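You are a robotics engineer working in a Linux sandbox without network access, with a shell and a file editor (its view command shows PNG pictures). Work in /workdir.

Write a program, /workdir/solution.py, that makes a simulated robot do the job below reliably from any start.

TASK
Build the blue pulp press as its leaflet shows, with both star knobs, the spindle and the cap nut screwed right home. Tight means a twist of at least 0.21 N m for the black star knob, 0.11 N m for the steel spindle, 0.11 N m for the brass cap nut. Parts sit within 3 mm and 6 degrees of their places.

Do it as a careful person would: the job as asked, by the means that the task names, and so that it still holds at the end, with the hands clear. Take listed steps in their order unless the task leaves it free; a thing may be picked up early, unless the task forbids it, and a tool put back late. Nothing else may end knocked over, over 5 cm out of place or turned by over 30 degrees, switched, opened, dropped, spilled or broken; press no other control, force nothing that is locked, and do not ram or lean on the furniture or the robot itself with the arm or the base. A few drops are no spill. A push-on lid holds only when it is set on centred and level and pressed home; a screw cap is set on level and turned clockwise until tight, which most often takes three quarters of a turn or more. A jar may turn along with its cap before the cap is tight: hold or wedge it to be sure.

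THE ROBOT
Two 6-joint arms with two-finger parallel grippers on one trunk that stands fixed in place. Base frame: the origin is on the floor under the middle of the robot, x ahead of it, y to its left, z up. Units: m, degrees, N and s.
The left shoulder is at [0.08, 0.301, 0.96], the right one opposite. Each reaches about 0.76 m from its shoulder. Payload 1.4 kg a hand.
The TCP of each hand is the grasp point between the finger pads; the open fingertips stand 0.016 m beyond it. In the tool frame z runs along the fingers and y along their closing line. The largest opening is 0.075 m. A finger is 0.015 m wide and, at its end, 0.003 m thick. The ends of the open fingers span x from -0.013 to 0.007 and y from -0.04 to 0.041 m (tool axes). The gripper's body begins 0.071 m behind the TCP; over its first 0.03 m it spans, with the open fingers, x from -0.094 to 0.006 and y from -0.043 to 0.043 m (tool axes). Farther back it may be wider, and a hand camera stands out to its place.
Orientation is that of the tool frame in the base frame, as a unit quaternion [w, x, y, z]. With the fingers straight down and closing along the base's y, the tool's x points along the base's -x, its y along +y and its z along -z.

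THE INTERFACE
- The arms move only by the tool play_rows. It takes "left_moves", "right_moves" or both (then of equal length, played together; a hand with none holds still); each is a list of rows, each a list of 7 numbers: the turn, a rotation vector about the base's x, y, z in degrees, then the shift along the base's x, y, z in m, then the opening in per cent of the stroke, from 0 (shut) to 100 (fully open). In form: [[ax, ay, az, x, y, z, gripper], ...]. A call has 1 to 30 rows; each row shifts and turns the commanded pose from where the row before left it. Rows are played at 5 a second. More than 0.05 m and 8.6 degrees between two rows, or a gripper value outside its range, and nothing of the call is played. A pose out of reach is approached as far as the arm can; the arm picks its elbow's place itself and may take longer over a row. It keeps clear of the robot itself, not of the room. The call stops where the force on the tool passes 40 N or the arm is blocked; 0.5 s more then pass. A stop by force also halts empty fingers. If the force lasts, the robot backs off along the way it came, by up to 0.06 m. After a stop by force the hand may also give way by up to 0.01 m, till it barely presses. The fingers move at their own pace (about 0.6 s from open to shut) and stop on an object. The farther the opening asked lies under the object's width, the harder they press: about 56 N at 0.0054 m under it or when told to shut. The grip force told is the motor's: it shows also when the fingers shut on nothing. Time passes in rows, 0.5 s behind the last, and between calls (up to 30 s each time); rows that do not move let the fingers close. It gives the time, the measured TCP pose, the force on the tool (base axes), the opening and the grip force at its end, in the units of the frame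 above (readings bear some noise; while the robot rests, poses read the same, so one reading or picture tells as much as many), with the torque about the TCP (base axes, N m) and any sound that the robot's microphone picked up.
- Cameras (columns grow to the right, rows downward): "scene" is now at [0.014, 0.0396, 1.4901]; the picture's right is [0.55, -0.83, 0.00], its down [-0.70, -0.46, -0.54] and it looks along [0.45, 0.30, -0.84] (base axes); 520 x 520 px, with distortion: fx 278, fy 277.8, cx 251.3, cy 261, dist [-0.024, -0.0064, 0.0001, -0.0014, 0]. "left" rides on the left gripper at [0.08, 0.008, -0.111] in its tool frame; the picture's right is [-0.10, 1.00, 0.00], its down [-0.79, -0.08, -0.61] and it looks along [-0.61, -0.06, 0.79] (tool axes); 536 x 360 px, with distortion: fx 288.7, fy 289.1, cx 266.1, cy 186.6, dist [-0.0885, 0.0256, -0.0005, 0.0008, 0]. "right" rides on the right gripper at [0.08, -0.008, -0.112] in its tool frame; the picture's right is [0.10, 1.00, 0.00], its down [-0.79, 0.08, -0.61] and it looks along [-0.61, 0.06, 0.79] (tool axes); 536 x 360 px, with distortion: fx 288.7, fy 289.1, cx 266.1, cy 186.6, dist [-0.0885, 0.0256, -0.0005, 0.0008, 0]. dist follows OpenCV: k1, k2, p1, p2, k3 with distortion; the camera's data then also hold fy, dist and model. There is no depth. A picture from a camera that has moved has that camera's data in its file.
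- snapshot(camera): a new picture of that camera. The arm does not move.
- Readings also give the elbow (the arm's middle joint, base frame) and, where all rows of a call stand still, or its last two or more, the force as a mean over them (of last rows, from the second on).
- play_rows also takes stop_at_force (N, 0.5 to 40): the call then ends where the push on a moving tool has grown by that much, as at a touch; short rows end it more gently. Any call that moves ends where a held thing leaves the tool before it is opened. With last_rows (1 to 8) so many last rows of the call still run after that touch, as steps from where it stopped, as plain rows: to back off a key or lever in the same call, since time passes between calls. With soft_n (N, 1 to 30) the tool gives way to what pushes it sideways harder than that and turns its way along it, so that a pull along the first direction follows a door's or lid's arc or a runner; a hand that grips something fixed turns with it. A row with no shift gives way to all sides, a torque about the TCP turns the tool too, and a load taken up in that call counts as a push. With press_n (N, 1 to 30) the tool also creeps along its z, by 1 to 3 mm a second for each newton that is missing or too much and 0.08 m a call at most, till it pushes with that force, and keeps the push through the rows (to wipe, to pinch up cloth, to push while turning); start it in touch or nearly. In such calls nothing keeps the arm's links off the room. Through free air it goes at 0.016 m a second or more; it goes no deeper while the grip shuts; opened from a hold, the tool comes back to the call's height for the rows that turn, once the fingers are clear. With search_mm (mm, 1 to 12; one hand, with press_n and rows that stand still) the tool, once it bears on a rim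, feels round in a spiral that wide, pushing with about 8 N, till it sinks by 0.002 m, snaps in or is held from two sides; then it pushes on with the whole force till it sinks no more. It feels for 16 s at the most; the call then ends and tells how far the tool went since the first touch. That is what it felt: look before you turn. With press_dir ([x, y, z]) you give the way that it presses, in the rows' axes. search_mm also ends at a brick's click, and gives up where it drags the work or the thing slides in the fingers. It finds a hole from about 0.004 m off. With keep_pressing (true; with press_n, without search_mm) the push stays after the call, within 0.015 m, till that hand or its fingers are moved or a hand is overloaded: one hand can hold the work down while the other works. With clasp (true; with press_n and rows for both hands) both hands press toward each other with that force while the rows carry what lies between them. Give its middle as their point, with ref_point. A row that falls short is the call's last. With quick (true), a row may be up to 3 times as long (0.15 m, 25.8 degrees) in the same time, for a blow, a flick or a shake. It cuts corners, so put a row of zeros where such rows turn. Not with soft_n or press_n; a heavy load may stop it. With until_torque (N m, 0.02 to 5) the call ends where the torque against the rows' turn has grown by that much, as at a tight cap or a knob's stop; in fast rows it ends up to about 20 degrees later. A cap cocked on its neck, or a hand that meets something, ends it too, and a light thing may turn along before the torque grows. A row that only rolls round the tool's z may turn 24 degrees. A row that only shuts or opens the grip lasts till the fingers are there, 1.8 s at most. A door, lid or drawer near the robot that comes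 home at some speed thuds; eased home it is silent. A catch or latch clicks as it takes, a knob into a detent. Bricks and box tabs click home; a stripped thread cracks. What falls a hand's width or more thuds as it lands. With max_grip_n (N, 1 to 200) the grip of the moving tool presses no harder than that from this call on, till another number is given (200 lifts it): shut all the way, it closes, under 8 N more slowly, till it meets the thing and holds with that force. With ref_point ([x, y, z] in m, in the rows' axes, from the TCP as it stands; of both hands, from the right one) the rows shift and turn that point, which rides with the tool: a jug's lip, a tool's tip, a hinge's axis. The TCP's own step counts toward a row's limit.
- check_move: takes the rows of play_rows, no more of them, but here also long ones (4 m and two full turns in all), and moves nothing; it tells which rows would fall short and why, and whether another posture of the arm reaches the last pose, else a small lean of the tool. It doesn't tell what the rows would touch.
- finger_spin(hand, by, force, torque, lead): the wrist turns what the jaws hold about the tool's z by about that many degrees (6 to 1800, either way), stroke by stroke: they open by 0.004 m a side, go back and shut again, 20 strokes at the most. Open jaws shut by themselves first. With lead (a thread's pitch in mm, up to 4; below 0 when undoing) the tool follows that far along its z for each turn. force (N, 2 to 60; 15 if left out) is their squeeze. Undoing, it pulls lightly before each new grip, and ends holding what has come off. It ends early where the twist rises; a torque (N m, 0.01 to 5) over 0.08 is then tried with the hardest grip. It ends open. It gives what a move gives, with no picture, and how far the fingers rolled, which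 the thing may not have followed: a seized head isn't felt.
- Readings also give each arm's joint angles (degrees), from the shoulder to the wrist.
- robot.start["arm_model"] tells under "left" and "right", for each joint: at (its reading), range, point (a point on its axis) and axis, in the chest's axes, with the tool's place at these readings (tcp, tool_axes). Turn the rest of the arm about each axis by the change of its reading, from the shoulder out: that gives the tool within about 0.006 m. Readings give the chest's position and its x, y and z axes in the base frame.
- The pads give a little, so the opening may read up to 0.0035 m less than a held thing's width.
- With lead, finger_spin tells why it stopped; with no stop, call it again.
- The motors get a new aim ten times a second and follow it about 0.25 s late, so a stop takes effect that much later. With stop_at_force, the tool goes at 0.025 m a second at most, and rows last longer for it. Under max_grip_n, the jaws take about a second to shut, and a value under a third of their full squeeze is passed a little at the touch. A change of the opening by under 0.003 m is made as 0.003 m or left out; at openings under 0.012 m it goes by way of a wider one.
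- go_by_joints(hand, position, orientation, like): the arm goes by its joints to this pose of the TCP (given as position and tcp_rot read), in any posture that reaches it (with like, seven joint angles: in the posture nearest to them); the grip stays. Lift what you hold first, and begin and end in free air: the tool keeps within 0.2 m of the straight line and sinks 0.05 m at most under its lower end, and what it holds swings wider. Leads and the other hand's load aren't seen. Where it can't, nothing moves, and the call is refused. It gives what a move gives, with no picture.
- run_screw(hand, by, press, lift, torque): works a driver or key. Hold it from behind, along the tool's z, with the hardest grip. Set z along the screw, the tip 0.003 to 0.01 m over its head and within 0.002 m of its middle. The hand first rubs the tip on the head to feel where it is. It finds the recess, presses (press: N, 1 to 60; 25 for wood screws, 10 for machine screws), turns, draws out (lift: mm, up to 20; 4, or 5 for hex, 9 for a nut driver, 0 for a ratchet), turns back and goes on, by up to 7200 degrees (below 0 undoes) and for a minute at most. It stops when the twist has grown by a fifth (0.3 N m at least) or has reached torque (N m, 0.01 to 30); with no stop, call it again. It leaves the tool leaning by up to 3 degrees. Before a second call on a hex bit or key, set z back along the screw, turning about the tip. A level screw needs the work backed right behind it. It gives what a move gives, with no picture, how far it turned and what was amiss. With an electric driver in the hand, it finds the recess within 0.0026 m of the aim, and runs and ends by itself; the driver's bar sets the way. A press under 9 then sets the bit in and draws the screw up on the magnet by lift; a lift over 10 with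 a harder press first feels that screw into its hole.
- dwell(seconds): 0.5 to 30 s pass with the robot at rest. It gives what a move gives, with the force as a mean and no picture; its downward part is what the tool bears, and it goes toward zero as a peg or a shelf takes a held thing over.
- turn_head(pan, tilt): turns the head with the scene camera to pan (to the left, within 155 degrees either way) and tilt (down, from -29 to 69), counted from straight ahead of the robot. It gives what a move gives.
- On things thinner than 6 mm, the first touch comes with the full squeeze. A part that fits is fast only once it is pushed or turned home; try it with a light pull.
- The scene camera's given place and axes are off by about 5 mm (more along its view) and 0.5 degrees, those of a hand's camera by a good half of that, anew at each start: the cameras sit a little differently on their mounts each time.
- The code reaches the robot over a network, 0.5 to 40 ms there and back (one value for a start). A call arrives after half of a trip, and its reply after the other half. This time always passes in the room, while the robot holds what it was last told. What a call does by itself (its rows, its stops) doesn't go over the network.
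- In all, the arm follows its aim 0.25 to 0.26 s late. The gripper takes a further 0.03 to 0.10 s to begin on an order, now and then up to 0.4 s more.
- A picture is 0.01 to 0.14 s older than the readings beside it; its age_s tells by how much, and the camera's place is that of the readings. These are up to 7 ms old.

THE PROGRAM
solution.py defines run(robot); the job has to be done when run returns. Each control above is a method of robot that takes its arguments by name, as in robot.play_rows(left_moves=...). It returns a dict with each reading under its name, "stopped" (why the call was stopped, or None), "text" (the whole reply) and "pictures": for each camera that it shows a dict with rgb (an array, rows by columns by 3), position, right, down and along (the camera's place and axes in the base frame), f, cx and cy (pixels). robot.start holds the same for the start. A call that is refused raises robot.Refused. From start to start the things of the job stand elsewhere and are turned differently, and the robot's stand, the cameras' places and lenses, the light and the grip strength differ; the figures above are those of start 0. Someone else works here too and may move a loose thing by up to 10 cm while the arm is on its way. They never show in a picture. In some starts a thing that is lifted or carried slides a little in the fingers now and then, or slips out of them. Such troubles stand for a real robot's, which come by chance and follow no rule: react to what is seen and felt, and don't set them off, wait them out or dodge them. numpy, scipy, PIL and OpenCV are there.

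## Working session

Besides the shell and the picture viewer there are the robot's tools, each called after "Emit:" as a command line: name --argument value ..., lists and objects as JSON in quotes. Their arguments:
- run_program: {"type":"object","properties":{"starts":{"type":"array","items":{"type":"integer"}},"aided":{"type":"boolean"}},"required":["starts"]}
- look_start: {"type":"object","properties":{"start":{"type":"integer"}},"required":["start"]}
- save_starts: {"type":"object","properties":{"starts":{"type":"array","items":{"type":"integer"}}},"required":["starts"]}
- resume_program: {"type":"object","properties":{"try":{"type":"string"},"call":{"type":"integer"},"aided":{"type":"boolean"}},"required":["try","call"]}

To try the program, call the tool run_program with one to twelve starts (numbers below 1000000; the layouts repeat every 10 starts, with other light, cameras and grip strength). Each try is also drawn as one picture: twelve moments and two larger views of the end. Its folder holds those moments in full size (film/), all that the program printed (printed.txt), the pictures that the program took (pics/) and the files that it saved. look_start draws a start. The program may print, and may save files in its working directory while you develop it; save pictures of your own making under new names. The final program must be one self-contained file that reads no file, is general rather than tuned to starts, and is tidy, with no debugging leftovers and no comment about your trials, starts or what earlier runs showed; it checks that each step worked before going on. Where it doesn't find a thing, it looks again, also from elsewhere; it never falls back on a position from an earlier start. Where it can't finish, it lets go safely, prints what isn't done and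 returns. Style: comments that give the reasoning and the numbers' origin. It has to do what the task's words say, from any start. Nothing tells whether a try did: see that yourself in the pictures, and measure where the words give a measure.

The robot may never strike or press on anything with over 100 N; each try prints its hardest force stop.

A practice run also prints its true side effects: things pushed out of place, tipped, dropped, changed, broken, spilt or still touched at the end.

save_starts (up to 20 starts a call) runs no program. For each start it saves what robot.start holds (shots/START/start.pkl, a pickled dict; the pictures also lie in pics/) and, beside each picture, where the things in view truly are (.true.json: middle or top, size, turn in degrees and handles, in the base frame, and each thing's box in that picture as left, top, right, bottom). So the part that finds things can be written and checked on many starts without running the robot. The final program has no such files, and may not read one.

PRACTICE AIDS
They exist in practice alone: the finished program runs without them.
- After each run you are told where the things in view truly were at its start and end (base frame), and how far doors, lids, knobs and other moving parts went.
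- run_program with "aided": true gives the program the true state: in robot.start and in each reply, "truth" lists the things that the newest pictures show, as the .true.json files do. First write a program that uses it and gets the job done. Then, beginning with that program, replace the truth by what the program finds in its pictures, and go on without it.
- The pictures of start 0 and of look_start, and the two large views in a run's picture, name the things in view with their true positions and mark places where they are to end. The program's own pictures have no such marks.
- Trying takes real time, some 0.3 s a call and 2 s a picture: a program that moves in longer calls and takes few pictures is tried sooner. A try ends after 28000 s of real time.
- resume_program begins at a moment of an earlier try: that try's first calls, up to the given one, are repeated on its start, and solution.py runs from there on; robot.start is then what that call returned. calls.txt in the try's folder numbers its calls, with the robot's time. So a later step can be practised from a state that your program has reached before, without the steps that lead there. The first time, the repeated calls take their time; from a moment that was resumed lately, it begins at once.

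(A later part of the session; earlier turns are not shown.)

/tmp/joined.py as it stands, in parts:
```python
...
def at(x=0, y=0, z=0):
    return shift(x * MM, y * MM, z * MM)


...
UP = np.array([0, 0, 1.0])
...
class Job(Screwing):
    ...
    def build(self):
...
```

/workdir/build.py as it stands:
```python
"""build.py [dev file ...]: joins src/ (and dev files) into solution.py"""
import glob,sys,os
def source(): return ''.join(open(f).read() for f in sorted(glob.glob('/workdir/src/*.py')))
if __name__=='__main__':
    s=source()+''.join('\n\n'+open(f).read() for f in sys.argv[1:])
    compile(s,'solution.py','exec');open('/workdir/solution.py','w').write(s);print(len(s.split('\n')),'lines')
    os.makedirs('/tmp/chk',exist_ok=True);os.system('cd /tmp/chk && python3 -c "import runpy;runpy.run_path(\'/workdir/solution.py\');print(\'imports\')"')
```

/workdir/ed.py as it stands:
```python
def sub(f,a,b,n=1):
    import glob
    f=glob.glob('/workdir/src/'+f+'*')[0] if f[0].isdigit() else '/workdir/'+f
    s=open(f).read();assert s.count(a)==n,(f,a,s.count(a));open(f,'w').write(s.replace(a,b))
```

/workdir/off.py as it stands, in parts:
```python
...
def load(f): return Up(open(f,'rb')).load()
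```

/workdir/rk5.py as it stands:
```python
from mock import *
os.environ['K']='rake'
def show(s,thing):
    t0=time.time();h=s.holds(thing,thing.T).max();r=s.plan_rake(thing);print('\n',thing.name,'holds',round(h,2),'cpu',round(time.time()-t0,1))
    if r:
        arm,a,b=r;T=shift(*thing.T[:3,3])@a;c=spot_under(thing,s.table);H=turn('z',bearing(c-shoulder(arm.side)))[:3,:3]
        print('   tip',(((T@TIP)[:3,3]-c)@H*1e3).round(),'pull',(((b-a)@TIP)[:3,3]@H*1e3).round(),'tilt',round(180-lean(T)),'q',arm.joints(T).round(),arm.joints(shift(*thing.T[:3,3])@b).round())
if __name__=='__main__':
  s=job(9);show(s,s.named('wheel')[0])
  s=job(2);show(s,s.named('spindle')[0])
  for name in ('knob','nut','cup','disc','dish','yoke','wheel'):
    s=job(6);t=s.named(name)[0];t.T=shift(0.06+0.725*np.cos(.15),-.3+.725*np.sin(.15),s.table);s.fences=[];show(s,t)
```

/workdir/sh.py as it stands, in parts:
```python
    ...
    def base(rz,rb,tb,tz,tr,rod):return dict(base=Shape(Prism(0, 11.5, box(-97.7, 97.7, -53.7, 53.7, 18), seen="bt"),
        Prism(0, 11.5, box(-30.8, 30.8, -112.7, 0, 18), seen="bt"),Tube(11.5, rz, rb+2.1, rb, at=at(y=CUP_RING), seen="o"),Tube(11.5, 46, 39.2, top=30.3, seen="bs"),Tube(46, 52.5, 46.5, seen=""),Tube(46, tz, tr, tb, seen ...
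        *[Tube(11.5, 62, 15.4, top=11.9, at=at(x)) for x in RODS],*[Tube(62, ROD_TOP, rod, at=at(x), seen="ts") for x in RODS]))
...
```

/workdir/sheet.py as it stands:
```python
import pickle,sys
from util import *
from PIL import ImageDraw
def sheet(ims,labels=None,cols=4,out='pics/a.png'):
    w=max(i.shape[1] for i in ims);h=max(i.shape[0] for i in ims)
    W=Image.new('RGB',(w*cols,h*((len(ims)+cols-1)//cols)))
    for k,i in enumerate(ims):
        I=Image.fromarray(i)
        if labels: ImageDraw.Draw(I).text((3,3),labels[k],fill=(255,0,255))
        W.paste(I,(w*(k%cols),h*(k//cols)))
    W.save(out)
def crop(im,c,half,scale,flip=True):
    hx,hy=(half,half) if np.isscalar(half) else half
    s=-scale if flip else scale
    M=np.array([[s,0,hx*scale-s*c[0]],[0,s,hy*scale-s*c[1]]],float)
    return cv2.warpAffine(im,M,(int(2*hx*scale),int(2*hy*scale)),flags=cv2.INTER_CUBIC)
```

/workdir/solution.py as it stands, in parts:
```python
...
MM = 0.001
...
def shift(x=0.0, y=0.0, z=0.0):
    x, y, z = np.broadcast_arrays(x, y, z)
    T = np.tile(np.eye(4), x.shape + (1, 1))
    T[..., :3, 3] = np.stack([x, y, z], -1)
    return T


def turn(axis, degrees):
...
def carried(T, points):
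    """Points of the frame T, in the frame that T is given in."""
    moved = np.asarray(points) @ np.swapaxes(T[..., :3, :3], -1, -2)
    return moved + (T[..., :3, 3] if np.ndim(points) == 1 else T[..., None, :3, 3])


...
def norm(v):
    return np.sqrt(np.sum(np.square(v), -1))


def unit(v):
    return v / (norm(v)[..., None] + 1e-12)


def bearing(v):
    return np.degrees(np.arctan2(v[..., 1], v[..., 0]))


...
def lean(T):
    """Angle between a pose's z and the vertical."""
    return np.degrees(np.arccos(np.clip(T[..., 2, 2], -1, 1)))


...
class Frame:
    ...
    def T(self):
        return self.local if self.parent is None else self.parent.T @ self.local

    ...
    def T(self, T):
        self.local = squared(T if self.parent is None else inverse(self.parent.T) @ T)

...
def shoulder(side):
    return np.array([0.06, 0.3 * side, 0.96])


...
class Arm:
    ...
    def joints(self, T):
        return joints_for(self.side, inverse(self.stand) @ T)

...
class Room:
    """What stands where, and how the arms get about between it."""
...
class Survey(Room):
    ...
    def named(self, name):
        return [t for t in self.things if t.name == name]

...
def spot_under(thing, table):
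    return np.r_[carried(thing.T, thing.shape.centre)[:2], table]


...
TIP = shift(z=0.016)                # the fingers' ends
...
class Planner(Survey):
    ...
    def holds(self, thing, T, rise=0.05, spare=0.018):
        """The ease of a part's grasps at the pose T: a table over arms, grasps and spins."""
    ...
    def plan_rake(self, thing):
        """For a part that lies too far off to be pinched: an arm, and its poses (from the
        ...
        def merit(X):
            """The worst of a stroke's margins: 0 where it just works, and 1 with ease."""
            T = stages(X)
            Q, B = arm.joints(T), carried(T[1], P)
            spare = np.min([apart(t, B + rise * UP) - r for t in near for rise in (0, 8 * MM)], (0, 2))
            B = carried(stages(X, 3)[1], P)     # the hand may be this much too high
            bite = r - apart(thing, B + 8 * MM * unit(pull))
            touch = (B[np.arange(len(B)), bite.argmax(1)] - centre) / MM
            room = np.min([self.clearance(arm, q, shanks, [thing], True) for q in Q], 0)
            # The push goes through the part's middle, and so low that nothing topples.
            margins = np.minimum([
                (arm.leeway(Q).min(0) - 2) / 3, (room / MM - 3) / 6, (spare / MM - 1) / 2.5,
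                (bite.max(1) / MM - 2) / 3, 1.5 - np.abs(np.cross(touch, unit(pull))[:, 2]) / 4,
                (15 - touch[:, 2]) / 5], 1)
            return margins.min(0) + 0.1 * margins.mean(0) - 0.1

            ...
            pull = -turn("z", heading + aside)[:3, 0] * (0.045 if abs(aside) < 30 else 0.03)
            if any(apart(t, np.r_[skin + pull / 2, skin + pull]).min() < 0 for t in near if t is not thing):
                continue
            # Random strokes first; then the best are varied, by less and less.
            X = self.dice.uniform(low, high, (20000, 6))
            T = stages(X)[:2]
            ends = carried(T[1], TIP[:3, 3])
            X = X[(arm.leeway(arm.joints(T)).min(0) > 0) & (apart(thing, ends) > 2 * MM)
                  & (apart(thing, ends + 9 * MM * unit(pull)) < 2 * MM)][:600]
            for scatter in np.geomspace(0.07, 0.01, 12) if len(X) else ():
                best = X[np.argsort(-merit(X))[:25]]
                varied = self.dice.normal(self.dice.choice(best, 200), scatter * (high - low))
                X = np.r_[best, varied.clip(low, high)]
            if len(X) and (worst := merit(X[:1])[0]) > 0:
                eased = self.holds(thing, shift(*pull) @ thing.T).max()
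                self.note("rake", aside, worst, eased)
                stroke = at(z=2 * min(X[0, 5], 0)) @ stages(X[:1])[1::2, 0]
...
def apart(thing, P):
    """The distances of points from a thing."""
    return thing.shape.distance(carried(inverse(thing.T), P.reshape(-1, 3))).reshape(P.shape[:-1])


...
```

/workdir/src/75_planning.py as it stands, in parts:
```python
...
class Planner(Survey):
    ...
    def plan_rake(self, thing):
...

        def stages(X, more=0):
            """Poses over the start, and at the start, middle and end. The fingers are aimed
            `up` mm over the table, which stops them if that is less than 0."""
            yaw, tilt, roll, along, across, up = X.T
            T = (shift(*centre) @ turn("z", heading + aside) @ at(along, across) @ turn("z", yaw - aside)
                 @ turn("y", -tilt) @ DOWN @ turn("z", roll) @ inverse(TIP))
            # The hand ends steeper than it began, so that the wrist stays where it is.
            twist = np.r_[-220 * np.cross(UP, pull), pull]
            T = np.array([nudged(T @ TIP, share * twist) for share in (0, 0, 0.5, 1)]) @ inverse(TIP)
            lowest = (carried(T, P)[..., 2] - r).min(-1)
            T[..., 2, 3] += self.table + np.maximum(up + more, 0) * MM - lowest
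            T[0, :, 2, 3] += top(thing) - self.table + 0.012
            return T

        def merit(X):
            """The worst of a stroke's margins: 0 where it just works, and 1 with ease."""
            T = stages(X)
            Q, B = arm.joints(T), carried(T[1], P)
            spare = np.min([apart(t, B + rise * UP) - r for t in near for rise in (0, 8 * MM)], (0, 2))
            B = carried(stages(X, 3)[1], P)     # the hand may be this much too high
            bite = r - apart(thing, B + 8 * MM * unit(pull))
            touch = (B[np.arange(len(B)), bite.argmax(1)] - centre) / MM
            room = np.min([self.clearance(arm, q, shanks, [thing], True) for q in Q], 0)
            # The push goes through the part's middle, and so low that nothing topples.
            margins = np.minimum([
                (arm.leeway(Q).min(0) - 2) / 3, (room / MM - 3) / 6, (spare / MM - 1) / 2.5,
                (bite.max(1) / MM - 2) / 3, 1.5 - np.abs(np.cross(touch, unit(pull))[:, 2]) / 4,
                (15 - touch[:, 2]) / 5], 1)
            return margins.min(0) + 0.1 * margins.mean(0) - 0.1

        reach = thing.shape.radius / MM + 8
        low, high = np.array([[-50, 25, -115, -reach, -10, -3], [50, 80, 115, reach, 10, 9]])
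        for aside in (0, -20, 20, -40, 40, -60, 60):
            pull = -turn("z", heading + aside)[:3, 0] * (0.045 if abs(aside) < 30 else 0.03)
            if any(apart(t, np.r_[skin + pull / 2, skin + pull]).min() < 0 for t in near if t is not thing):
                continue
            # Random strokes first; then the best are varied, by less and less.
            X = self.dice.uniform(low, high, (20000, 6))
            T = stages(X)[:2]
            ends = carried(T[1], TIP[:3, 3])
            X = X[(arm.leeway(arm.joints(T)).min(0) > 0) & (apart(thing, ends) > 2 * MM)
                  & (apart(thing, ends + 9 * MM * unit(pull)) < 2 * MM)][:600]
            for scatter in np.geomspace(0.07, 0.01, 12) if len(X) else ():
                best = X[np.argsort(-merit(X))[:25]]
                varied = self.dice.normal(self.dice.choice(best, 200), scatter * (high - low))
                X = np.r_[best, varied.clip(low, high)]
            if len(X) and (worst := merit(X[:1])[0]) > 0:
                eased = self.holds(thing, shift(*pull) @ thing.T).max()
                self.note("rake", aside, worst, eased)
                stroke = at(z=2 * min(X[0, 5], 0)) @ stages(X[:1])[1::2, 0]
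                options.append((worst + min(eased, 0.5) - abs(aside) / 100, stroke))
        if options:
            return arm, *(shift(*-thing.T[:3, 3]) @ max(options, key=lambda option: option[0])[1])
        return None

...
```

```bash
cd /workdir && cat off.py; sed -n 1,149p src/30_kinematics.py
```

```text
"""offline helpers: from off import *"""
import sys,types,pickle,json,glob,time,os
import build
_m=types.ModuleType('solution');sys.modules['solution']=_m
open('/tmp/joined.py','w').write(build.source())
exec(compile(build.source(),'/tmp/joined.py','exec'),_m.__dict__)
globals().update({k:v for k,v in _m.__dict__.items() if not k.startswith('__')})
from sheet import sheet,crop
np.set_printoptions(suppress=True,precision=2,linewidth=170)
class Still:
    def __init__(s,n): s.start=pickle.load(open(f'/workdir/shots/{n}/start.pkl','rb'))
    def snapshot(s,camera): return s.start
def true_things(T):
    out=[]
    for t in T:
        n=t['name'].split()[-1]
        if n not in SHAPES: continue
        c=np.array(t['centre']);Y=turn('z',t.get('yaw',0)+0.)
        if n=='spindle' and t.get('tilt',0)>30: P=shift(*c)@Y@turn('y',-t['tilt'])@at(z=-43)
        else:
            z=t['foot_top_z'][0] if 'foot_top_z' in t else c[2]-SHAPES[n].centre[2]
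            P=shift(c[0],c[1],z)@Y@at(y={'base':29.5,'dish':14}.get(n,0))
        out.append(Thing(n,SHAPES[n],P))
    return out
def shot_truth(n):
    th={}
    for c in ['scene','left','right']:
        for t in json.load(open(f'/workdir/shots/{n}/pics/000_{c}.true.json'))['things']: th[(t['name'],tuple(t['centre']))]=t
    return list(th.values())
def overlay(v,subjects,things,sc=2,gamma=0.75,box=None):
    im=cv2.resize((255*(v.rgb/255.)**gamma).astype(np.uint8),None,fx=sc,fy=sc,interpolation=cv2.INTER_CUBIC)
    for t in subjects:
        P,uv,n,sh=v.edges(t,things)
        if not len(P):continue
        d,w=v.match(uv,n,2)
        for p,ok in zip(uv,(abs(d)<1)&(w>0.1)):
            x,y=((p+.5)*sc-.5).round().astype(int);im[y:y+1+(sc>2),x:x+1+(sc>2)]=(0,255,0) if ok else (255,0,0)
    if box is not None:
        c=((v.project(box[0])+.5)*sc).astype(int);h=int(box[1]*sc);im=cv2.getRectSubPix(im,(2*h,2*h),(float(c[0]),float(c[1])))
    return im
import builtins;builtins.SOL=_m.__dict__
def _ss(s,d): s.__dict__.update(d);s.slope=slopes(s.rgb)
View.__setstate__=_ss
class Up(pickle.Unpickler):
    def persistent_load(s,k): return SHAPES[k[1:]] if k[0]=='S' else TRUNK if k=='T' else None
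def load(f): return Up(open(f,'rb')).load()


# ----------------------------------------------------------------------- the arms' build
# From robot.start["arm_model"]. Of the seven joints that are read, the third never moves;
# the other six are: swing, shoulder, elbow, and the wrist's pitch, yaw and roll.
# `side` is 1 for the left arm and -1 for the right, its mirror image.

SIDES = {"left": 1, "right": -1}
LOWEST = np.array([-148, -88, 2, -88, 2, -118.0])
HIGHEST = np.array([173, 118, 175, 88, 178, 118.0])
UPPER_ARM, FOREARM, WRIST = 0.264, np.hypot(0.245, 0.06), 0.074
CROOK = np.degrees(np.arctan2(0.06, 0.245))     # the elbow's reading with the arm straight
TOOL = shift(0.044, 0, 0.1663)                  # the TCP, from where yaw and roll axes meet
STIFFNESS = np.radians([80, 80, 80, 10, 10, 10])    # N m a degree, from force against lag
DOWN = turn("y", 180)                           # fingers down, camera towards -x
WIDEST = 0.075


def shoulder(side):
    return np.array([0.06, 0.3 * side, 0.96])


def links(side, q):
    """The frames that follow the six joints. Each link lies along its frame's z."""
    q = np.moveaxis(q, -1, 0)
    swing = shift(*shoulder(side)) @ turn("z", -side * q[0])
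    upper = swing @ shift(0.02) @ turn("y", q[1])
    fore = upper @ shift(z=UPPER_ARM) @ turn("y", q[2] - CROOK)
    pitch = fore @ shift(z=FOREARM) @ turn("y", q[3] + CROOK)
    yaw = pitch @ shift(z=WRIST) @ turn("x", -side * (q[4] - 90))
    return swing, upper, fore, pitch, yaw, yaw @ turn("z", -side * q[5])


def tool_pose(side, q):
    return links(side, q)[5] @ TOOL


def jacobian(side, q, point=None):
    """The tool's twist (at `point`, else at the TCP) for one degree of each joint."""
    frames = links(side, q)
    point = (frames[5] @ TOOL)[:3, 3] if point is None else point
    columns = []
    for T, axis, sign in zip(frames, (2, 1, 1, 1, 0, 2), (-side, 1, 1, 1, -side, -side)):
        w = sign * T[:3, axis]
        columns.append(np.r_[w, np.radians(np.cross(w, point - T[:3, 3]))])
    return np.array(columns).T


def joints_for(side, T):
    """Joint angles for a tool pose, elbow up. Out of reach, the arm comes out straight."""
    x, z = T[..., :3, 0], T[..., :3, 2]
    wrist = (T @ inverse(TOOL))[..., :3, 3] - shoulder(side)
    swing = turn("z", bearing(wrist))
    out, across = swing[..., :3, 0], swing[..., :3, 1]
    pitch = np.arctan2((z * out).sum(-1), z[..., 2]) % (2 * np.pi)
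    a = norm(wrist[..., :2]) - 0.02 - WRIST * np.sin(pitch)
    b = wrist[..., 2] - WRIST * np.cos(pitch)
    bend = np.arccos(np.clip((a * a + b * b - UPPER_ARM ** 2 - FOREARM ** 2)
                             / (2 * UPPER_ARM * FOREARM), -1, 1))
    lift = np.arctan2(a, b) - np.arctan2(FOREARM * np.sin(bend),
                                         UPPER_ARM + FOREARM * np.cos(bend))
    yaw = np.arccos(np.clip(-side * (z * across).sum(-1), -1, 1))
    x0 = (swing @ turn("y", np.degrees(pitch)))[..., :3, 0]
    roll = -side * np.arctan2((np.cross(x0, x) * z).sum(-1), (x0 * x).sum(-1))
    lift, bend, pitch, yaw, roll = np.degrees([lift, bend, pitch, yaw, roll])
    return np.stack([-side * bearing(wrist), lift, bend + CROOK,
                     pitch - lift - bend - CROOK, yaw, roll], -1)


def attainable(q):
    """The nearest angles that the robot is sure to accept as an aim."""
    return np.clip(q, np.maximum(LOWEST + 0.5, [-180, -180, CROOK + 6, -180, -180, -180]),
                   HIGHEST - 0.5)


def leeway(q):
    """Degrees to the nearest joint limit. An elbow within 10 degrees of straight counts as
    one, for there the robot's own solution strays, and so does a wrist near gimbal lock."""
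    low = np.maximum(LOWEST, [-180, -180, CROOK + 10, -180, 15, -180])
    high = np.minimum(HIGHEST, [180, 180, 180, 180, 165, 180])
    return np.minimum(q - low, high - q).min(-1)


# The hand in its tool frame, in mm, measured in pictures. A finger is a wedge; its sections
# are (z, back edge's x, thickness), and its front face lies at x = 7.
FINGER = [(16, -6, 3), (-12, -30, 7.5), (-54, -67, 25), (-70, -80, 25)]
# The left hand's finger outlines as its camera sees them, y counted from each pad's face.
FINGER_OUTLINES = {
    -1: [(-38, -1.1, -22.4), (-5.6, 0.6, 13.9), (5.7, 0, 16.3), (7.1, -2.2, 15.7),
         (7.1, -7.1, -11.6), (6.9, -24.8, -53.4), (7, -24.7, -61)],
    1: [(-29.8, 1, -13.6), (-5.9, 0.2, 14.9), (5.5, 0.6, 17.1), (6.8, 2.9, 16.5),
        (7.2, 7.6, -11.7), (6.5, 24, -49.2), (4.7, 25.3, -66)]}


def hand_shape(opening):
    """Fingers and rail, for what they hide."""
    solids = [Prism(-90, -66, box(-94, 8, -50, 50), seen="")]
    for sign in (-1, 1):
        for pair in zip(FINGER, FINGER[1:]):
            solids.append(Hull([(x, sign * y, z) for z, back, thick in pair
                                for x in (back - 1, 8) for y in (0, thick + 1)],
                               shift(y=sign * opening / 2)))
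    return Shape(*solids)


def finger_outlines(side, opening):
    return Shape(*[Outline(np.array(line) * [1, side, 1], shift(y=sign * side * opening / 2))
                   for sign, line in FINGER_OUTLINES.items()])


def finger_balls(opening):
    balls = []
    for z in (14, 7, -1, -11, -23, -37, -51, -63):
        back, thick = (np.interp(-z, [-f[0] for f in FINGER], [f[i] for f in FINGER])
                       for i in (1, 2))
        r = max(thick / 2, 2)
        for x in np.linspace(back + r, 7 - r, 3 if z > 5 else 4):
            balls += [(x, sign * (opening / MM / 2 + r), z, r) for sign in (-1, 1)]
    return np.array(balls) * MM


def body_balls(side):
    """Balls (x, y, z, radius) that cover the arm short of its fingers, link by link."""
    hand = [(x, y, -80, 13) for x in (-4, -24, -44, -64, -84) for y in (-34, -12, 12, 34)]
    hand += [(-44, 0, -105, 30), (-44, 0, -135, 30), (-82, 0, -97, 16),
             (87, 8 * side, -120, 19), (62, 6 * side, -123, 8), (45, 4 * side, -124, 8),
             (28, 3 * side, -125, 8), (10, 0, -125, 10)]
    upper = [(0, 0, z, 48) for z in (150, 205, 264)]
    fore = [(-58 * (1 - z / 252), 0, z, r) for z, r in (
        (0, 42), (45, 42), (90, 42), (130, 42), (165, 42), (198, 48), (226, 51), (252, 51))]
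    pitch = [(0, 0, 74, 39), (-55, 0, 74, 37), (-45, 0, 30, 30)]
    return [np.array(b) * MM for b in (upper, fore, pitch, hand)]


def arm_balls(side, q, extra=np.zeros((0, 4))):
    """The arm as balls in the base frame, with `extra` ones that ride on the tool."""
    frames = links(side, q)
    upper, fore, pitch, hand = body_balls(side)
    groups = [(frames[1], upper), (frames[2], fore), (frames[3], pitch),
              (frames[5] @ TOOL, np.r_[hand, extra])]
    return (np.concatenate([carried(T, b[:, :3]) for T, b in groups], -2),
            np.concatenate([b[:, 3] for _, b in groups]))


# The robot's own trunk: the beam, the housings of both shoulders and the post of its head.
TRUNK = Thing("trunk", Shape(
    Prism(700, 905, box(-70, 155, -430, 430), seen=""),
    *[Tube(900, 1010, 55, at=at(60, y), seen="") for y in (-300, 300)],
    Tube(900, 1450, 45, at=at(-30), seen="")), np.eye(4))
```

```bash
cd /workdir && sed -n 1,344p src/10_shapes.py
```

```text
"""Builds the blue pulp press in the order of its leaflet.

Lengths are in m and angles in degrees, but shapes are drawn up in mm. A pose is a
4 x 4 matrix; most functions also take whole stacks of them.
"""
import collections
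import contextlib
import copy
import functools
import itertools
from typing import NamedTuple

import cv2
import numpy as np
from scipy.optimize import least_squares
from scipy.sparse.csgraph import dijkstra
from scipy.spatial import ConvexHull, cKDTree
from scipy.spatial.distance import cdist
from scipy.spatial.transform import Rotation

MM = 0.001


# ---------------------------------------------------------------------------- poses

def shift(x=0.0, y=0.0, z=0.0):
    x, y, z = np.broadcast_arrays(x, y, z)
    T = np.tile(np.eye(4), x.shape + (1, 1))
    T[..., :3, 3] = np.stack([x, y, z], -1)
    return T


def turn(axis, degrees):
    a = np.radians(degrees)
    i, j = {"x": (1, 2), "y": (2, 0), "z": (0, 1)}[axis]
    T = np.tile(np.eye(4), np.shape(a) + (1, 1))
    T[..., i, i] = T[..., j, j] = np.cos(a)
    T[..., j, i], T[..., i, j] = np.sin(a), -np.sin(a)
    return T


def pose(R, p):
    T = shift(*np.moveaxis(np.asarray(p, float), -1, 0))
    T[..., :3, :3] = R
    return T


def inverse(T):
    R = np.swapaxes(T[..., :3, :3], -1, -2)
    return pose(R, -(R @ T[..., :3, 3:])[..., 0])


def squared(T):
    """T with its axes at right angles again; rounding errors would grow with each update."""
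    U, _, V = np.linalg.svd(T[:3, :3])
    return pose(U @ V, T[:3, 3])


def carried(T, points):
    """Points of the frame T, in the frame that T is given in."""
    moved = np.asarray(points) @ np.swapaxes(T[..., :3, :3], -1, -2)
    return moved + (T[..., :3, 3] if np.ndim(points) == 1 else T[..., None, :3, 3])


def nudged(T, twist):
    """T turned about its own origin (twist[:3]) and shifted (twist[3:]), in outer axes."""
    R = Rotation.from_rotvec(twist[..., :3], degrees=True).as_matrix()
    return pose(R @ T[..., :3, :3], T[..., :3, 3] + twist[..., 3:])


def gap(A, B):
    """The twist that takes pose A to pose B."""
    R = B[..., :3, :3] @ np.swapaxes(A[..., :3, :3], -1, -2)
    return np.concatenate([Rotation.from_matrix(R).as_rotvec(degrees=True),
                           B[..., :3, 3] - A[..., :3, 3]], -1)


def norm(v):
    return np.sqrt(np.sum(np.square(v), -1))


def unit(v):
    return v / (norm(v)[..., None] + 1e-12)


def bearing(v):
    return np.degrees(np.arctan2(v[..., 1], v[..., 0]))


def wrapped(angle, period=360):
    return (angle + period / 2) % period - period / 2


def lean(T):
    """Angle between a pose's z and the vertical."""
    return np.degrees(np.arccos(np.clip(T[..., 2, 2], -1, 1)))


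def grid(*axes):
    return [a.ravel() for a in np.meshgrid(*axes, indexing="ij")]


class Frame:
    """A pose that may ride on another: a part on the press or in a hand, a hand's camera."""

    def __init__(self, local, parent=None):
        self.local, self.parent = local, parent

    @property
    def T(self):
        return self.local if self.parent is None else self.parent.T @ self.local

    @T.setter
    def T(self, T):
        self.local = squared(T if self.parent is None else inverse(self.parent.T) @ T)

    def attach(self, parent):
        T, self.parent = self.T, parent
        self.T = T

    def chain(self):
        return [self] + (self.parent.chain() if self.parent else [])


# --------------------------------------------------------------------------- solids
# One description of each thing serves for its edges in a picture, for what it hides
# and for the room that the arms have to leave it.

EDGE_STEP = 2 * MM      # about 3 px in a hand's close view: samples are near independent


def steps(length, least=2):
    """Evenly spread fractions along an edge."""
    n = max(least, int(length / EDGE_STEP))
    return (np.arange(n)[:, None] + 0.5) / n


class Tube:
    """A cylinder or cone about z. `seen` lists the edges worth matching: the rims at its
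    bottom and top, the bore's rims over and under, and the sides."""

    def __init__(self, z0, z1, r, bore=0, top=None, at=np.eye(4), seen="btous"):
        self.z0, self.z1, self.r0, self.bore = z0 * MM, z1 * MM, r * MM, bore * MM
        self.r1 = self.r0 if top is None else top * MM
        self.at, self.seen = at, seen

    def radius(self, z):
        return self.r0 + (self.r1 - self.r0) * (z - self.z0) / (self.z1 - self.z0)

    @staticmethod
    def ring(r, z):
        a = 2 * np.pi * steps(2 * np.pi * r, 12)
        c, s = np.cos(a), np.sin(a)
        return np.c_[r * c, r * s, z + 0 * a], np.c_[-s, c, 0 * a]

    def rims(self):
        for key, r, z in (("b", self.r0, self.z0), ("t", self.r1, self.z1),
                          ("o", self.bore, self.z1), ("u", self.bore, self.z0)):
            if key in self.seen and r > 0:
                yield self.ring(r, z)

    def skin(self):
        heights = np.linspace(self.z0, self.z1, 2 + int((self.z1 - self.z0) / (15 * MM)))
        return np.concatenate([self.ring(self.radius(z), z)[0][::4] for z in heights])

    def sides(self, eye):
        r, d = self.radius(eye[2]), norm(eye[:2])
        if "s" in self.seen and abs(r) < d:
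            for a in np.arctan2(eye[1], eye[0]) + np.array([-1, 1]) * np.arccos(r / d):
                u = np.array([np.cos(a), np.sin(a)])
                yield segment(np.r_[self.r0 * u, self.z0], np.r_[self.r1 * u, self.z1])

    def blocks(self, P, D, slack):
        """Whether the segments from P to P + D run through it, deeper than `slack`."""
        dz = np.where(np.abs(D[:, 2]) < 1e-9, 1e-9, D[:, 2])
        ends = (np.array([[self.z0 + slack], [self.z1 - slack]]) - P[:, 2]) / dz
        t0, t1 = np.maximum(ends.min(0), 0), np.minimum(ends.max(0), 1)
        p, d = P[:, :2], D[:, :2]
        nearest = np.clip(-(p * d).sum(1) / ((d * d).sum(1) + 1e-15), t0, t1)
        t = np.stack([t0, nearest, t1])
        r = norm(p + d * t[..., None])
        inside = (r < self.radius(P[:, 2] + t * dz) - slack).any(0)
        return (t1 > t0) & inside & (r.max(0) > (self.bore + slack if self.bore else -1))

    def distance(self, P):
        r, z = norm(P[:, :2]), P[:, 2]
        aside = r - self.radius(np.clip(z, self.z0, self.z1))
        return outside(np.maximum(aside, self.bore - r) if self.bore else aside,
                       np.maximum(z - self.z1, self.z0 - z))


class Hull:
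    """The convex body round some points, with no edges to match."""

    def __init__(self, corners, at=np.eye(4)):
        self.corners, self.at = np.array(corners) * MM, at
        self.planes = np.unique(ConvexHull(self.corners).equations.round(9), axis=0)

    def rims(self):
        return ()

    def sides(self, eye):
        return ()

    def skin(self):
        return self.corners

    def blocks(self, P, D, slack):
        rate = D @ self.planes[:, :3].T
        rate[np.abs(rate) < 1e-9] = 1e-9
        t = -(P @ self.planes[:, :3].T + self.planes[:, 3] + slack) / rate
        return np.where(rate < 0, t, 0).max(1) < np.where(rate > 0, t, 1).min(1).clip(None, 1)

    def distance(self, P):
        return (P @ self.planes[:, :3].T + self.planes[:, 3]).max(1)


class Prism(Hull):
    """A convex outline drawn up along z."""

    def __init__(self, z0, z1, outline, at=np.eye(4), seen="bts"):
        super().__init__([(x, y, z) for z in (z0, z1) for x, y in outline], at)
        self.loops, self.seen = self.corners.reshape(2, -1, 3), seen

    def rims(self):
        for key, loop in zip("bt", self.loops):
            if key in self.seen:
                sides = np.roll(loop, -1, 0) - loop
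                run = np.r_[0, np.cumsum(norm(sides))]
                along = steps(run[-1])[:, 0] * run[-1]
                i = np.searchsorted(run, along) - 1
                yield loop[i] + unit(sides[i]) * (along - run[i])[:, None], unit(sides[i])

    def sides(self, eye):
        if "s" in self.seen:
            low, high = self.loops
            a = wrapped(bearing(low - eye) - bearing(low.mean(0) - eye))
            for i in (a.argmin(), a.argmax()):
                yield segment(low[i], high[i])

    def skin(self):
        return np.concatenate([self.corners] + [P[::5] for P, _ in self.rims()])


class Outline(Hull):
    """A line of edges that hides nothing."""

    def __init__(self, corners, at=np.eye(4)):
        self.corners, self.at = np.array(corners) * MM, at

    def rims(self):
        return [segment(a, b) for a, b in zip(self.corners, self.corners[1:])]

    def blocks(self, P, D, slack):
        return np.zeros(len(P), bool)

    def distance(self, P):
        return np.ones(len(P))


def segment(a, b):
    t = steps(norm(b - a))
    return a + t * (b - a), np.tile(unit(b - a), (len(t), 1))


def outside(a, b):
    """Distance from a body, given the distances across it and along it."""
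    return np.where((a > 0) & (b > 0), np.hypot(a, b), np.maximum(a, b))


def rounded(centres, r):
    """Outline round circles of radius r whose centres are listed anticlockwise."""
    c = np.array(centres, float)
    facing = bearing(np.roll(c, -1, 0) - c) - 90
    points = []
    for centre, start, end in zip(c, np.roll(facing, 1), facing):
        a = np.radians(start + np.linspace(0, (end - start) % 360, 5))
        points += list(centre + r * np.c_[np.cos(a), np.sin(a)])
    return points


def box(x0, x1, y0, y1, r=0):
    corners = [(x1 - r, y0 + r), (x1 - r, y1 - r), (x0 + r, y1 - r), (x0 + r, y0 + r)]
    return rounded(corners, r) if r else corners


def at(x=0, y=0, z=0):
    return shift(x * MM, y * MM, z * MM)


class Shape:
    """Solids that make up one rigid thing."""

    def __init__(self, *solids):
        self.solids = [(s, inverse(s.at)) for s in solids]
        self.skin = np.concatenate([carried(s.at, s.skin()) for s in solids])
        self.centre = (self.skin.min(0) + self.skin.max(0)) / 2
        self.radius = norm(self.skin - self.centre).max()
        self.rims = [(np.zeros((0, 3)),) * 2]
        for s in solids:
            middle = s.skin().mean(0)[2]
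            for P, tangent in s.rims():
                # Where a rim only runs through a neighbouring solid there is no edge.
                probe = carried(s.at, P + [0, 0, MM] * np.sign(middle - P[:, 2:]))
                open_ = np.ones(len(P), bool)
                for other, back in self.solids:
                    if other is not s:
                        open_ &= other.distance(carried(back, probe)) > -0.1 * MM
                self.rims.append((carried(s.at, P[open_]), tangent[open_] @ s.at[:3, :3].T))

    def edges(self, eye):
        """Points on its edges as seen from `eye`, and the edges' directions there."""
        found = self.rims + [(carried(s.at, P), tangent @ s.at[:3, :3].T)
                             for s, back in self.solids for P, tangent in s.sides(carried(back, eye))]
        return [np.concatenate(a) for a in zip(*found)]

    def hides(self, P, eye):
        hidden = np.zeros(len(P), bool)
        near = np.flatnonzero(passing(P, eye, self.centre[None])[:, 0] < self.radius + MM)
        for s, back in self.solids if len(near) else ():
            Q = carried(back, P[near])
            hidden[near] |= s.blocks(Q, carried(back, eye) - Q, 0.3 * MM)
        return hidden

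    def distance(self, P):
        return np.min([s.distance(carried(back, P)) for s, back in self.solids], 0)


def passing(P, eye, centres):
    """How near the lines of sight from `eye` to the points P pass the centres."""
    D, C = P - eye, centres - eye
    along, length = D @ C.T, (D * D).sum(1)[:, None] + 1e-12
    t = np.clip(along / length, 0, 1)
    return np.sqrt(np.maximum((C * C).sum(1) - 2 * t * along + t * t * length, 0))


class Thing(Frame):
    def __init__(self, name, shape, T, parent=None):
        super().__init__(T, parent)
        self.name, self.shape = name, shape

    def hides(self, P, eye):
        back = inverse(self.T)
        return self.shape.hides(carried(back, P), carried(back, eye))
```

```bash
cd /workdir && cat ed.py && cp -r src old/src_024b && python3 - <<'E'
from ed import *
sub('75','''            bite = r - apart(thing, B + 8 * MM * unit(pull))
''','''            # A finger that slopes over a rim meets it later, and draws it along all the same.
            bite = np.max([r - apart(thing, B + ahead * MM * unit(pull)) for ahead in (8, 12, 16)], 0)
''')
sub('75','''                  & (apart(thing, ends + 9 * MM * unit(pull)) < 2 * MM)][:600]''','''                  & (apart(thing, ends + 13 * MM * unit(pull)) < 2 * MM)][:600]''')
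E
cat > rk8.py <<'E'
from off import *
import solution as S
D=load('runs/024_start59/log.pkl');s=D['s']
S.Room.note=lambda s,*a:print('  ',*[round(x,2) if isinstance(x,float) else x for x in a])
w=s.named('wheel')[0];print(w.T[:3,3],s.table,s.base.T[:3,3],[ (t.name,t.T[:3,3].round(3)) for t in s.things if norm(t.T[:3,3]-w.T[:3,3])<.15])
arm=s.arms[0];print('rods',carried(s.base.T,np.array([[-.075,0,0],[.075,0,0]])).round(3))
def show(s,thing):
    t0=time.time();h=s.holds(thing,thing.T).max();r=s.plan_rake(thing);print('\n',thing.name,'holds',round(h,2),'cpu',round(time.time()-t0,1))
    if r:
        arm,a,b=r;T=shift(*thing.T[:3,3])@a;c=spot_under(thing,s.table);H=turn('z',bearing(c-shoulder(arm.side)))[:3,:3]
        print('   tip',(((T@TIP)[:3,3]-c)@H*1e3).round(),'pull',(((b-a)@TIP)[:3,3]@H*1e3).round(),'tilt',round(180-lean(T)),'x',T[:3,0],'q',arm.joints(T).round(),arm.joints(shift(*thing.T[:3,3])@b).round())
if __name__=='__main__': show(s,w)
E
python3 rk8.py
```

```text
def sub(f,a,b,n=1):
    import glob
    f=glob.glob('/workdir/src/'+f+'*')[0] if f[0].isdigit() else '/workdir/'+f
    s=open(f).read();assert s.count(a)==n,(f,a,s.count(a));open(f,'w').write(s.replace(a,b))
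[0.79 0.23 0.74] 0.7355169503784437 [0.48 0.31 0.74] [('wheel', array([0.79, 0.23, 0.74])), ('knob', array([0.66, 0.3 , 0.74]))]
rods [[0.43 0.36 0.74]
 [0.54 0.26 0.74]]
   rake 0 0.04 0.29
   rake 20 0.15 0.15
   rake 40 0.22 0.0
   rake 60 0.16 0.0

 wheel holds 0.0 cpu 8.2
   tip [-16.   1.   4.] pull [-45.  -0.  -0.] tilt 55 x [-0.32 -0.95 -0.02] q [-2. 91. 28.  8. 74. 77.] [-2. 78. 48. 11. 75. 76.]
```

```bash
cd /workdir && cat > rk9.py <<'E'
import build,re
_s=build.source
def src(*a):
    t=_s(*a)
    t=t.replace("            return margins.min(0) + 0.1 * margins.mean(0) - 0.1","            if len(X)==1:print('     ',X[0].round(1),margins[:,0].round(2))\n            return margins.min(0) + 0.1 * margins.mean(0) - 0.1")
    return t
build.source=src
from rk8 import *
show(s,w)
E
python3 rk9.py
```

```text
[0.79 0.23 0.74] 0.7355169503784437 [0.48 0.31 0.74] [('wheel', array([0.79, 0.23, 0.74])), ('knob', array([0.66, 0.3 , 0.74]))]
rods [[0.43 0.36 0.74]
 [0.54 0.26 0.74]]
      [-12.2  54.8 -88.6 -16.1   0.6   1.9] [0.85 0.09 0.12 0.2  0.58 1.  ]
   rake 0 0.04 0.29
      [  4.8  52.3  69.7 -16.1  -7.9   2.5] [ 1.    0.02  0.21 -0.02  0.03  1.  ]
      [  8.6  58.1  40.4 -17.2  -5.9   1.9] [1.   0.56 0.23 0.19 0.67 1.  ]
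   rake 20 0.15 0.15
      [ 13.3  59.2  83.7 -16.4  -6.9   2.6] [ 1.   -0.03 -0.03 -0.04 -0.12  1.  ]
      [  1.5  55.2  59.9 -20.2  -6.5   1.7] [1.   0.45 0.27 0.26 1.   1.  ]
   rake 40 0.22 0.0
      [ 36.   64.9 -89.2  20.2  -4.6   6.7] [ 0.25 -0.08 -0.09  1.   -0.04 -0.09]
      [  2.   55.9  68.  -20.3  -0.3   1.8] [1.   0.69 0.2  0.22 0.27 1.  ]
   rake 60 0.16 0.0

 wheel holds 0.0 cpu 6.9
   tip [-16.   1.   4.] pull [-45.  -0.  -0.] tilt 55 x [-0.32 -0.95 -0.02] q [-2. 91. 28.  8. 74. 77.] [-2. 78. 48. 11. 75. 76.]
```

```bash
cd /workdir && python3 - <<'E'
from ed import *
sub('75',"for t in near for rise in (0, 8 * MM)], (0, 2))","for t in near for rise in (5 * MM, 11 * MM)], (0, 2))")
sub('75',"(room / MM - 3) / 6","(room / MM - 7) / 6")
E
python3 rk9.py
```

```text
[0.79 0.23 0.74] 0.7355169503784437 [0.48 0.31 0.74] [('wheel', array([0.79, 0.23, 0.74])), ('knob', array([0.66, 0.3 , 0.74]))]
rods [[0.43 0.36 0.74]
 [0.54 0.26 0.74]]
      [-11.4  50.3 -89.9 -24.5   4.2   2.8] [ 0.59 -0.12  0.27 -0.11  1.    1.  ]
      [ 48.   64.2 -73.6 -21.2   9.2   2.6] [-0.09  0.02  0.63 -0.05  0.35  1.  ]
      [ 16.5  61.3  53.  -20.9  -6.    1.5] [0.5  0.43 0.44 0.33 0.76 1.  ]
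   rake 20 0.29 0.15
      [ 21.2  65.   61.9 -20.6  -3.1   1.6] [1.   0.38 0.35 0.31 0.37 1.  ]
   rake -40 0.27 0.0
      [  9.3  58.3  69.9 -19.6  -2.9  -2.5] [1.   0.97 0.89 1.   0.9  1.  ]
   rake 40 0.89 0.0
      [ 4.1 66.1 79.7 30.6 -7.2  6.5] [ 1.    0.11  1.    0.66 -0.02 -0.03]
      [  9.6  58.   74.7 -20.2   1.4  -2. ] [0.75 0.73 0.74 1.   0.77 1.  ]
   rake 60 0.72 0.0

 wheel holds 0.0 cpu 7.3
   tip [-13. -15.  -1.] pull [-23. -19.  -0.] tilt 58 x [-0.24  0.92 -0.29] q [ 13.  91.  31.   2. 104. -61.] [ 14.  83.  42.   4. 102. -56.]
```

```bash
cd /workdir && python3 - <<'E'
from ed import *
sub('75','''        low, high = np.array([[-50, 25, -115, -reach, -10, -3], [50, 80, 115, reach, 10, 9]])
        for aside in (0, -20, 20, -40, 40, -60, 60):
            pull = -turn("z", heading + aside)[:3, 0] * (0.045 if abs(aside) < 30 else 0.03)
            if any(apart(t, np.r_[skin + pull / 2, skin + pull]).min() < 0 for t in near if t is not thing):
                continue
''','''        for aside, side in itertools.product(range(-60, 61, 20), (-1, 1)):
            low, high = np.array([[-50, 25, 57 * side - 58, -reach, -10, -3],
                                  [50, 80, 57 * side + 58, reach, 10, 9]])
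            pulls = -np.outer([0.02, 0.03, 0.04, 0.05], turn("z", heading + aside)[:3, 0])
            free = [all(apart(t, skin + pull).min() > 0 for t in near if t is not thing) for pull in pulls]
            if not all(free[:2]):
                continue
            pull = pulls[np.cumprod(free).sum() - 1]
''')
sub('75','''                eased = self.holds(thing, shift(*pull) @ thing.T).max()
''','''                eased = self.holds(thing, shift(*0.85 * pull) @ thing.T).max()
''')
sub('75','''worst + min(eased, 0.5) - abs(aside) / 100''','''min(worst, 0.6) + 2 * min(eased, 0.3) - abs(aside) / 150''')
E
python3 rk9.py; python3 rk5.py
```

```text
[0.79 0.23 0.74] 0.7355169503784437 [0.48 0.31 0.74] [('wheel', array([0.79, 0.23, 0.74])), ('knob', array([0.66, 0.3 , 0.74]))]
rods [[0.43 0.36 0.74]
 [0.54 0.26 0.74]]
      [ -2.3  50.9 -82.1 -29.9  -0.3   2.7] [ 0.3  -0.1  -0.09 -0.07  0.11  1.  ]
      [ 9.  68.1 73.8 25.9 -8.   7.3] [-0.03 -0.45  1.    1.   -0.41 -0.18]
      [ -4.3  50.4 -80.8 -26.5   3.1   2.4] [ 0.08 -0.01  0.06  0.04  0.85  1.  ]
      [ 22.5  66.2  62.9 -21.3  -4.4   2.5] [ 1.   -0.04  0.62 -0.01  0.04  1.  ]
      [ 47.7  65.1 -76.1 -19.1   9.7   2.7] [ 0.07 -0.11 -0.06 -0.06  0.21  1.  ]
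      [ 18.3  60.8  58.2 -20.4   5.4   2.5] [ 0.09 -0.12  0.58  0.01  0.12  1.  ]
      [-10.8  49.4 -88.3 -25.3   4.3   2.8] [-0.03  0.02  0.01 -0.1   1.    1.  ]
      [  4.2  48.8  68.2 -25.4  -2.3   2.9] [-0.05 -0.13 -0.07 -0.14  1.    1.  ]
      [ 36.8  49.4 -74.7 -26.3   1.4   3. ] [ 0.13 -0.24  0.14 -0.16  0.56  1.  ]
      [  9.3  57.1  39.7 -19.9  -5.6   1.7] [0.67 0.24 0.78 0.26 0.71 1.  ]
   rake 20 0.2 0.0
      [ 34.3  56.8 -45.9 -24.4   1.3   2.5] [-0.02  0.05 -0.05 -0.01  1.    1.  ]
      [ 11.4  58.7  66.  -20.1  -1.4   0.5] [1.   0.73 0.63 0.67 0.57 1.  ]
   rake 40 0.55 0.0
      [ 31.2  58.3 -46.5 -21.3   4.5   2.5] [1.   0.12 0.75 0.   0.36 1.  ]
      [  5.9  56.9  66.  -20.8   1.   -2.9] [1.  1.  0.9 1.  0.9 1. ]
   rake 60 0.9 0.0

 wheel holds 0.0 cpu 14.3
   tip [-15. -14.   5.] pull [-38. -32.  -0.] tilt 59 x [-0.3   0.89 -0.35] q [ 14.  91.  29.   4. 106. -56.] [ 15.  79.  44.   9. 103. -47.]
rak 20 0.1 0.11 | rak 40 0.76 0.0 | rak 60 0.93 0.0 | 
 wheel holds 0.0 cpu 13.2
   tip [-10. -18.   4.] pull [-38. -32.  -0.] tilt 60 q [ 14.  93.  30.   0. 107. -61.] [ 16.  80.  46.   5. 104. -52.]
rak -60 0.1 0.0 | rak -40 0.19 0.09 | 
 spindle holds 0.0 cpu 17.9
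   tip [ 18. -24.   9.] pull [-38.  32.   0.] tilt 59 q [ 9. 94. 28.  1. 76. 92.] [11. 80. 52. -1. 74. 98.]
rak -60 0.45 0.0 | rak -60 0.67 0.0 | rak -40 0.21 0.21 | rak -40 0.36 0.21 | rak 40 0.24 0.21 | rak 60 0.5 0.21 | rak 60 0.28 0.21 | 
 knob holds 0.0 cpu 11.5
   tip [12. 26. 11.] pull [-25. -43.  -1.] tilt 59 q [ 15.  92.  29.   1.  95. -73.] [ 13.  83.  45.  -1.  98. -82.]
rak -60 1.0 0.0 | rak -60 1.0 0.0 | rak -40 1.0 0.0 | rak -40 0.35 0.0 | rak -20 0.76 0.28 | rak -20 0.35 0.28 | rak 0 0.34 0.42 | rak 0 0.35 0.42 | rak 20 0.35 0.41 | rak 20 0.35 0.41 | rak 40 0.57 0.11 | rak 40 0.35 0.11 | rak 60 1.0 0.02 | rak 60 0.35 0.02 | 
 nut holds 0.0 cpu 10.9
   tip [22. -5. 10.] pull [-47.  17.  -0.] tilt 65 q [  6.  93.  30.  -5.  70. -65.] [  7.  78.  53.  -4.  69. -61.]

 cup holds 0.0 cpu 9.6
rak -60 0.92 0.0 | rak -60 0.54 0.0 | rak -40 0.69 0.0 | rak -40 0.38 0.0 | rak -20 0.31 0.15 | rak -20 0.26 0.15 | rak 0 0.29 0.41 | rak 0 0.15 0.41 | rak 20 0.27 0.25 | rak 20 0.15 0.25 | rak 40 0.34 0.08 | rak 40 0.35 0.08 | rak 60 0.47 0.0 | rak 60 0.4 0.0 | 
 disc holds 0.0 cpu 8.0
   tip [ 4.  3. 13.] pull [-50.  -0.  -1.] tilt 63 q [ 10.  84.  46. -12.  81. -55.] [ 10.  72.  61.  -4.  81. -55.]
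rak -60 0.91 0.0 | rak -60 0.88 0.0 | rak -40 0.41 0.0 | rak -40 0.3 0.0 | rak -20 0.28 0.38 | rak -20 0.34 0.38 | rak 0 0.34 0.46 | rak 0 0.4 0.46 | rak 20 0.9 0.45 | rak 20 0.31 0.45 | rak 40 0.47 0.27 | rak 40 0.27 0.27 | rak 60 0.48 0.25 | rak 60 0.47 0.25 | 
 dish holds 0.0 cpu 11.6
   tip [-8. -3.  9.] pull [-47. -17.  -1.] tilt 55 q [ 11.  88.  30.   9.  96. -30.] [ 10.  77.  45.  14.  97. -33.]
rak -60 0.89 0.0 | rak -60 1.0 0.0 | rak -40 0.46 0.0 | rak -40 0.52 0.0 | rak 20 0.09 0.44 | rak 40 0.46 0.15 | rak 40 0.11 0.15 | rak 60 0.98 0.15 | rak 60 0.57 0.15 | 
 yoke holds 0.0 cpu 11.4
   tip [29. 20. 12.] pull [-47. -17.  -1.] tilt 60 q [  10.   95.   27.   -0.   76. -103.] [   9.   79.   52.    2.   77. -107.]
rak -60 1.0 0.33 | rak -60 0.69 0.33 | rak -40 1.0 0.75 | rak -40 0.97 0.75 | rak -20 1.0 0.89 | rak -20 1.0 0.89 | rak 0 1.0 0.89 | rak 0 1.0 0.89 | rak 20 0.99 0.89 | rak 20 1.0 0.89 | rak 40 0.93 0.75 | rak 40 1.0 0.75 | rak 60 0.79 0.34 | rak 60 1.0 0.34 | 
 wheel holds 0.0 cpu 9.6
   tip [-20.   4.   2.] pull [-50.   0.  -1.] tilt 45 q [ 10.  86.  32.  19.  79. -80.] [ 10.  77.  44.  27.  79. -80.]
```

```bash
cd /workdir && cp src/75_planning.py /tmp/75_up.py && python3 - <<'E'
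from ed import *
sub('75','''        def stages(X, more=0):
            """Poses over the start, and at the start, middle and end. The fingers are aimed
            `up` mm over the table, which stops them if that is less than 0."""
            yaw, tilt, roll, along, across, up = X.T
''','''        def stages(X):
            """Poses over the start, and on the table at the start, middle and end."""
            yaw, tilt, roll, along, across = X.T
''')
sub('75','''            lowest = (carried(T, P)[..., 2] - r).min(-1)
            T[..., 2, 3] += self.table + np.maximum(up + more, 0) * MM - lowest
''','''            T[..., 2, 3] += self.table - (carried(T, P)[..., 2] - r).min(-1)
''')
sub('75','''            B = carried(stages(X, 3)[1], P)     # the hand may be this much too high
''','''            B = B + 2 * MM * UP
''')
sub('75','''np.array([[-50, 25, 57 * side - 58, -reach, -10, -3],
                                  [50, 80, 57 * side + 58, reach, 10, 9]])''','''np.array([[-50, 25, 57 * side - 58, -reach, -10], [50, 80, 57 * side + 58, reach, 10]])''')
sub('75','(20000, 6)','(10000, 5)')
sub('75','''at(z=2 * min(X[0, 5], 0)) @ stages(X[:1])[1::2, 0]''','''stages(X[:1])[1::2, 0]''')
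E
python3 rk9.py; python3 rk5.py
```

```text
[0.79 0.23 0.74] 0.7355169503784437 [0.48 0.31 0.74] [('wheel', array([0.79, 0.23, 0.74])), ('knob', array([0.66, 0.3 , 0.74]))]
rods [[0.43 0.36 0.74]
 [0.54 0.26 0.74]]
      [ -6.2  53.  -89.1 -18.4  -1.4] [-0.46 -0.49 -0.33  1.    0.65  1.  ]
      [  7.   63.2  82.6  23.5 -10. ] [-0.14 -0.93 -0.9   1.   -0.76  1.  ]
      [ -5.3  54.7 -83.4 -19.2   9.9] [-0.25 -0.34  0.07  1.    0.45  1.  ]
      [ 22.   66.8  60.7 -19.   -4.2] [ 0.95 -0.08 -0.02  1.    0.08  1.  ]
      [ -8.5  49.6 -88.6 -24.    0.1] [ 0.41 -0.32 -0.08  1.    1.    1.  ]
      [ 19.2  62.8  60.8 -19.9   5.7] [ 0.69 -0.21 -0.09  0.9  -0.01  1.  ]
      [-10.   50.1 -86.5 -24.9   4.7] [ 0.91 -0.31 -0.26  1.    1.    1.  ]
      [ -0.1  47.7  70.5 -23.6 -10. ] [-0.32 -0.31 -0.21  1.    0.01  1.  ]
      [ 34.4  48.9 -74.  -25.2  -2.3] [-0.54 -0.6  -0.26  1.   -0.33  1.  ]
      [ 15.5  62.1  52.8 -17.6  -7.2] [0.31 0.26 0.41 0.84 0.46 1.  ]
   rake 20 0.22 0.0
      [ 33.1  52.4 -58.8 -22.8   4.7] [-0.36 -0.45  0.19  1.    1.    1.  ]
      [ 11.1  60.   70.3 -19.9  -6.5] [0.89 1.   0.82 1.   1.   1.  ]
   rake 40 0.81 0.0
      [ 33.   54.2 -64.1 -22.1   4.3] [ 0.05 -0.1   0.12  1.    0.79  1.  ]
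      [  6.8  59.4  68.5 -21.2  -2. ] [1.   0.9  0.66 1.   0.68 1.  ]
   rake 60 0.64 0.0

 wheel holds 0.0 cpu 12.4
   tip [-11. -18.   4.] pull [-38. -32.  -0.] tilt 60 x [-0.26  0.92 -0.29] q [ 14.  92.  29.   2. 107. -60.] [ 16.  80.  45.   6. 104. -52.]
rak 20 0.24 0.11 | rak 40 0.87 0.0 | rak 60 0.0 0.0 | rak 60 0.68 0.0 | 
 wheel holds 0.0 cpu 11.2
   tip [-12. -17.   4.] pull [-38. -32.  -0.] tilt 59 q [ 13.  92.  29.   2. 107. -59.] [ 16.  80.  45.   7. 103. -51.]

 spindle holds 0.0 cpu 15.2
rak -60 0.35 0.0 | rak -60 0.41 0.0 | rak 60 0.05 0.21 | 
 knob holds 0.0 cpu 8.9
   tip [13. 24.  4.] pull [-25. -43.  -1.] tilt 65 q [ 16.  95.  29.  -7. 101. -66.] [ 14.  86.  48. -12. 103. -76.]
rak -60 0.92 0.0 | rak -60 1.0 0.0 | rak -40 0.73 0.0 | rak -40 0.57 0.0 | rak -20 0.5 0.28 | rak 0 0.24 0.42 | rak 40 0.55 0.11 | rak 40 0.38 0.11 | rak 60 0.95 0.02 | rak 60 0.45 0.02 | 
 nut holds 0.0 cpu 8.3
   tip [ 20. -16.   5.] pull [-47.  17.  -0.] tilt 63 q [  6.  93.  29.  -3.  74. -65.] [  7.  78.  52.  -1.  72. -62.]

 cup holds 0.0 cpu 7.9
rak -60 0.17 0.0 | 
 disc holds 0.0 cpu 6.9
   tip [ 16. -35.   5.] pull [-25.  43.   0.] tilt 61 q [  6.  93.  27.   0.  81. -54.] [  9.  83.  43.  -2.  78. -45.]

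 dish holds 0.0 cpu 9.9
rak -60 0.92 0.0 | rak -60 1.0 0.0 | rak -40 0.19 0.0 | rak -40 0.17 0.0 | rak 40 0.15 0.15 | rak 60 1.0 0.15 | rak 60 0.02 0.15 | 
 yoke holds 0.0 cpu 9.4
   tip [14. 31.  4.] pull [-25. -43.  -1.] tilt 62 q [ 13.  90.  37.  -8.  86. -74.] [ 11.  82.  50.  -6.  89. -83.]
rak -60 1.0 0.33 | rak -60 0.63 0.33 | rak -40 1.0 0.75 | rak -40 0.99 0.75 | rak -20 1.0 0.89 | rak -20 0.99 0.89 | rak 0 1.0 0.89 | rak 0 1.0 0.89 | rak 20 1.0 0.89 | rak 20 1.0 0.89 | rak 40 0.93 0.75 | rak 40 1.0 0.75 | rak 60 0.62 0.34 | rak 60 1.0 0.34 | 
 wheel holds 0.0 cpu 9.0
   tip [-20.   3.   3.] pull [-50.   0.  -0.] tilt 45 q [  9.  86.  32.  20.  78. -84.] [  9.  77.  44.  28.  78. -84.]
```

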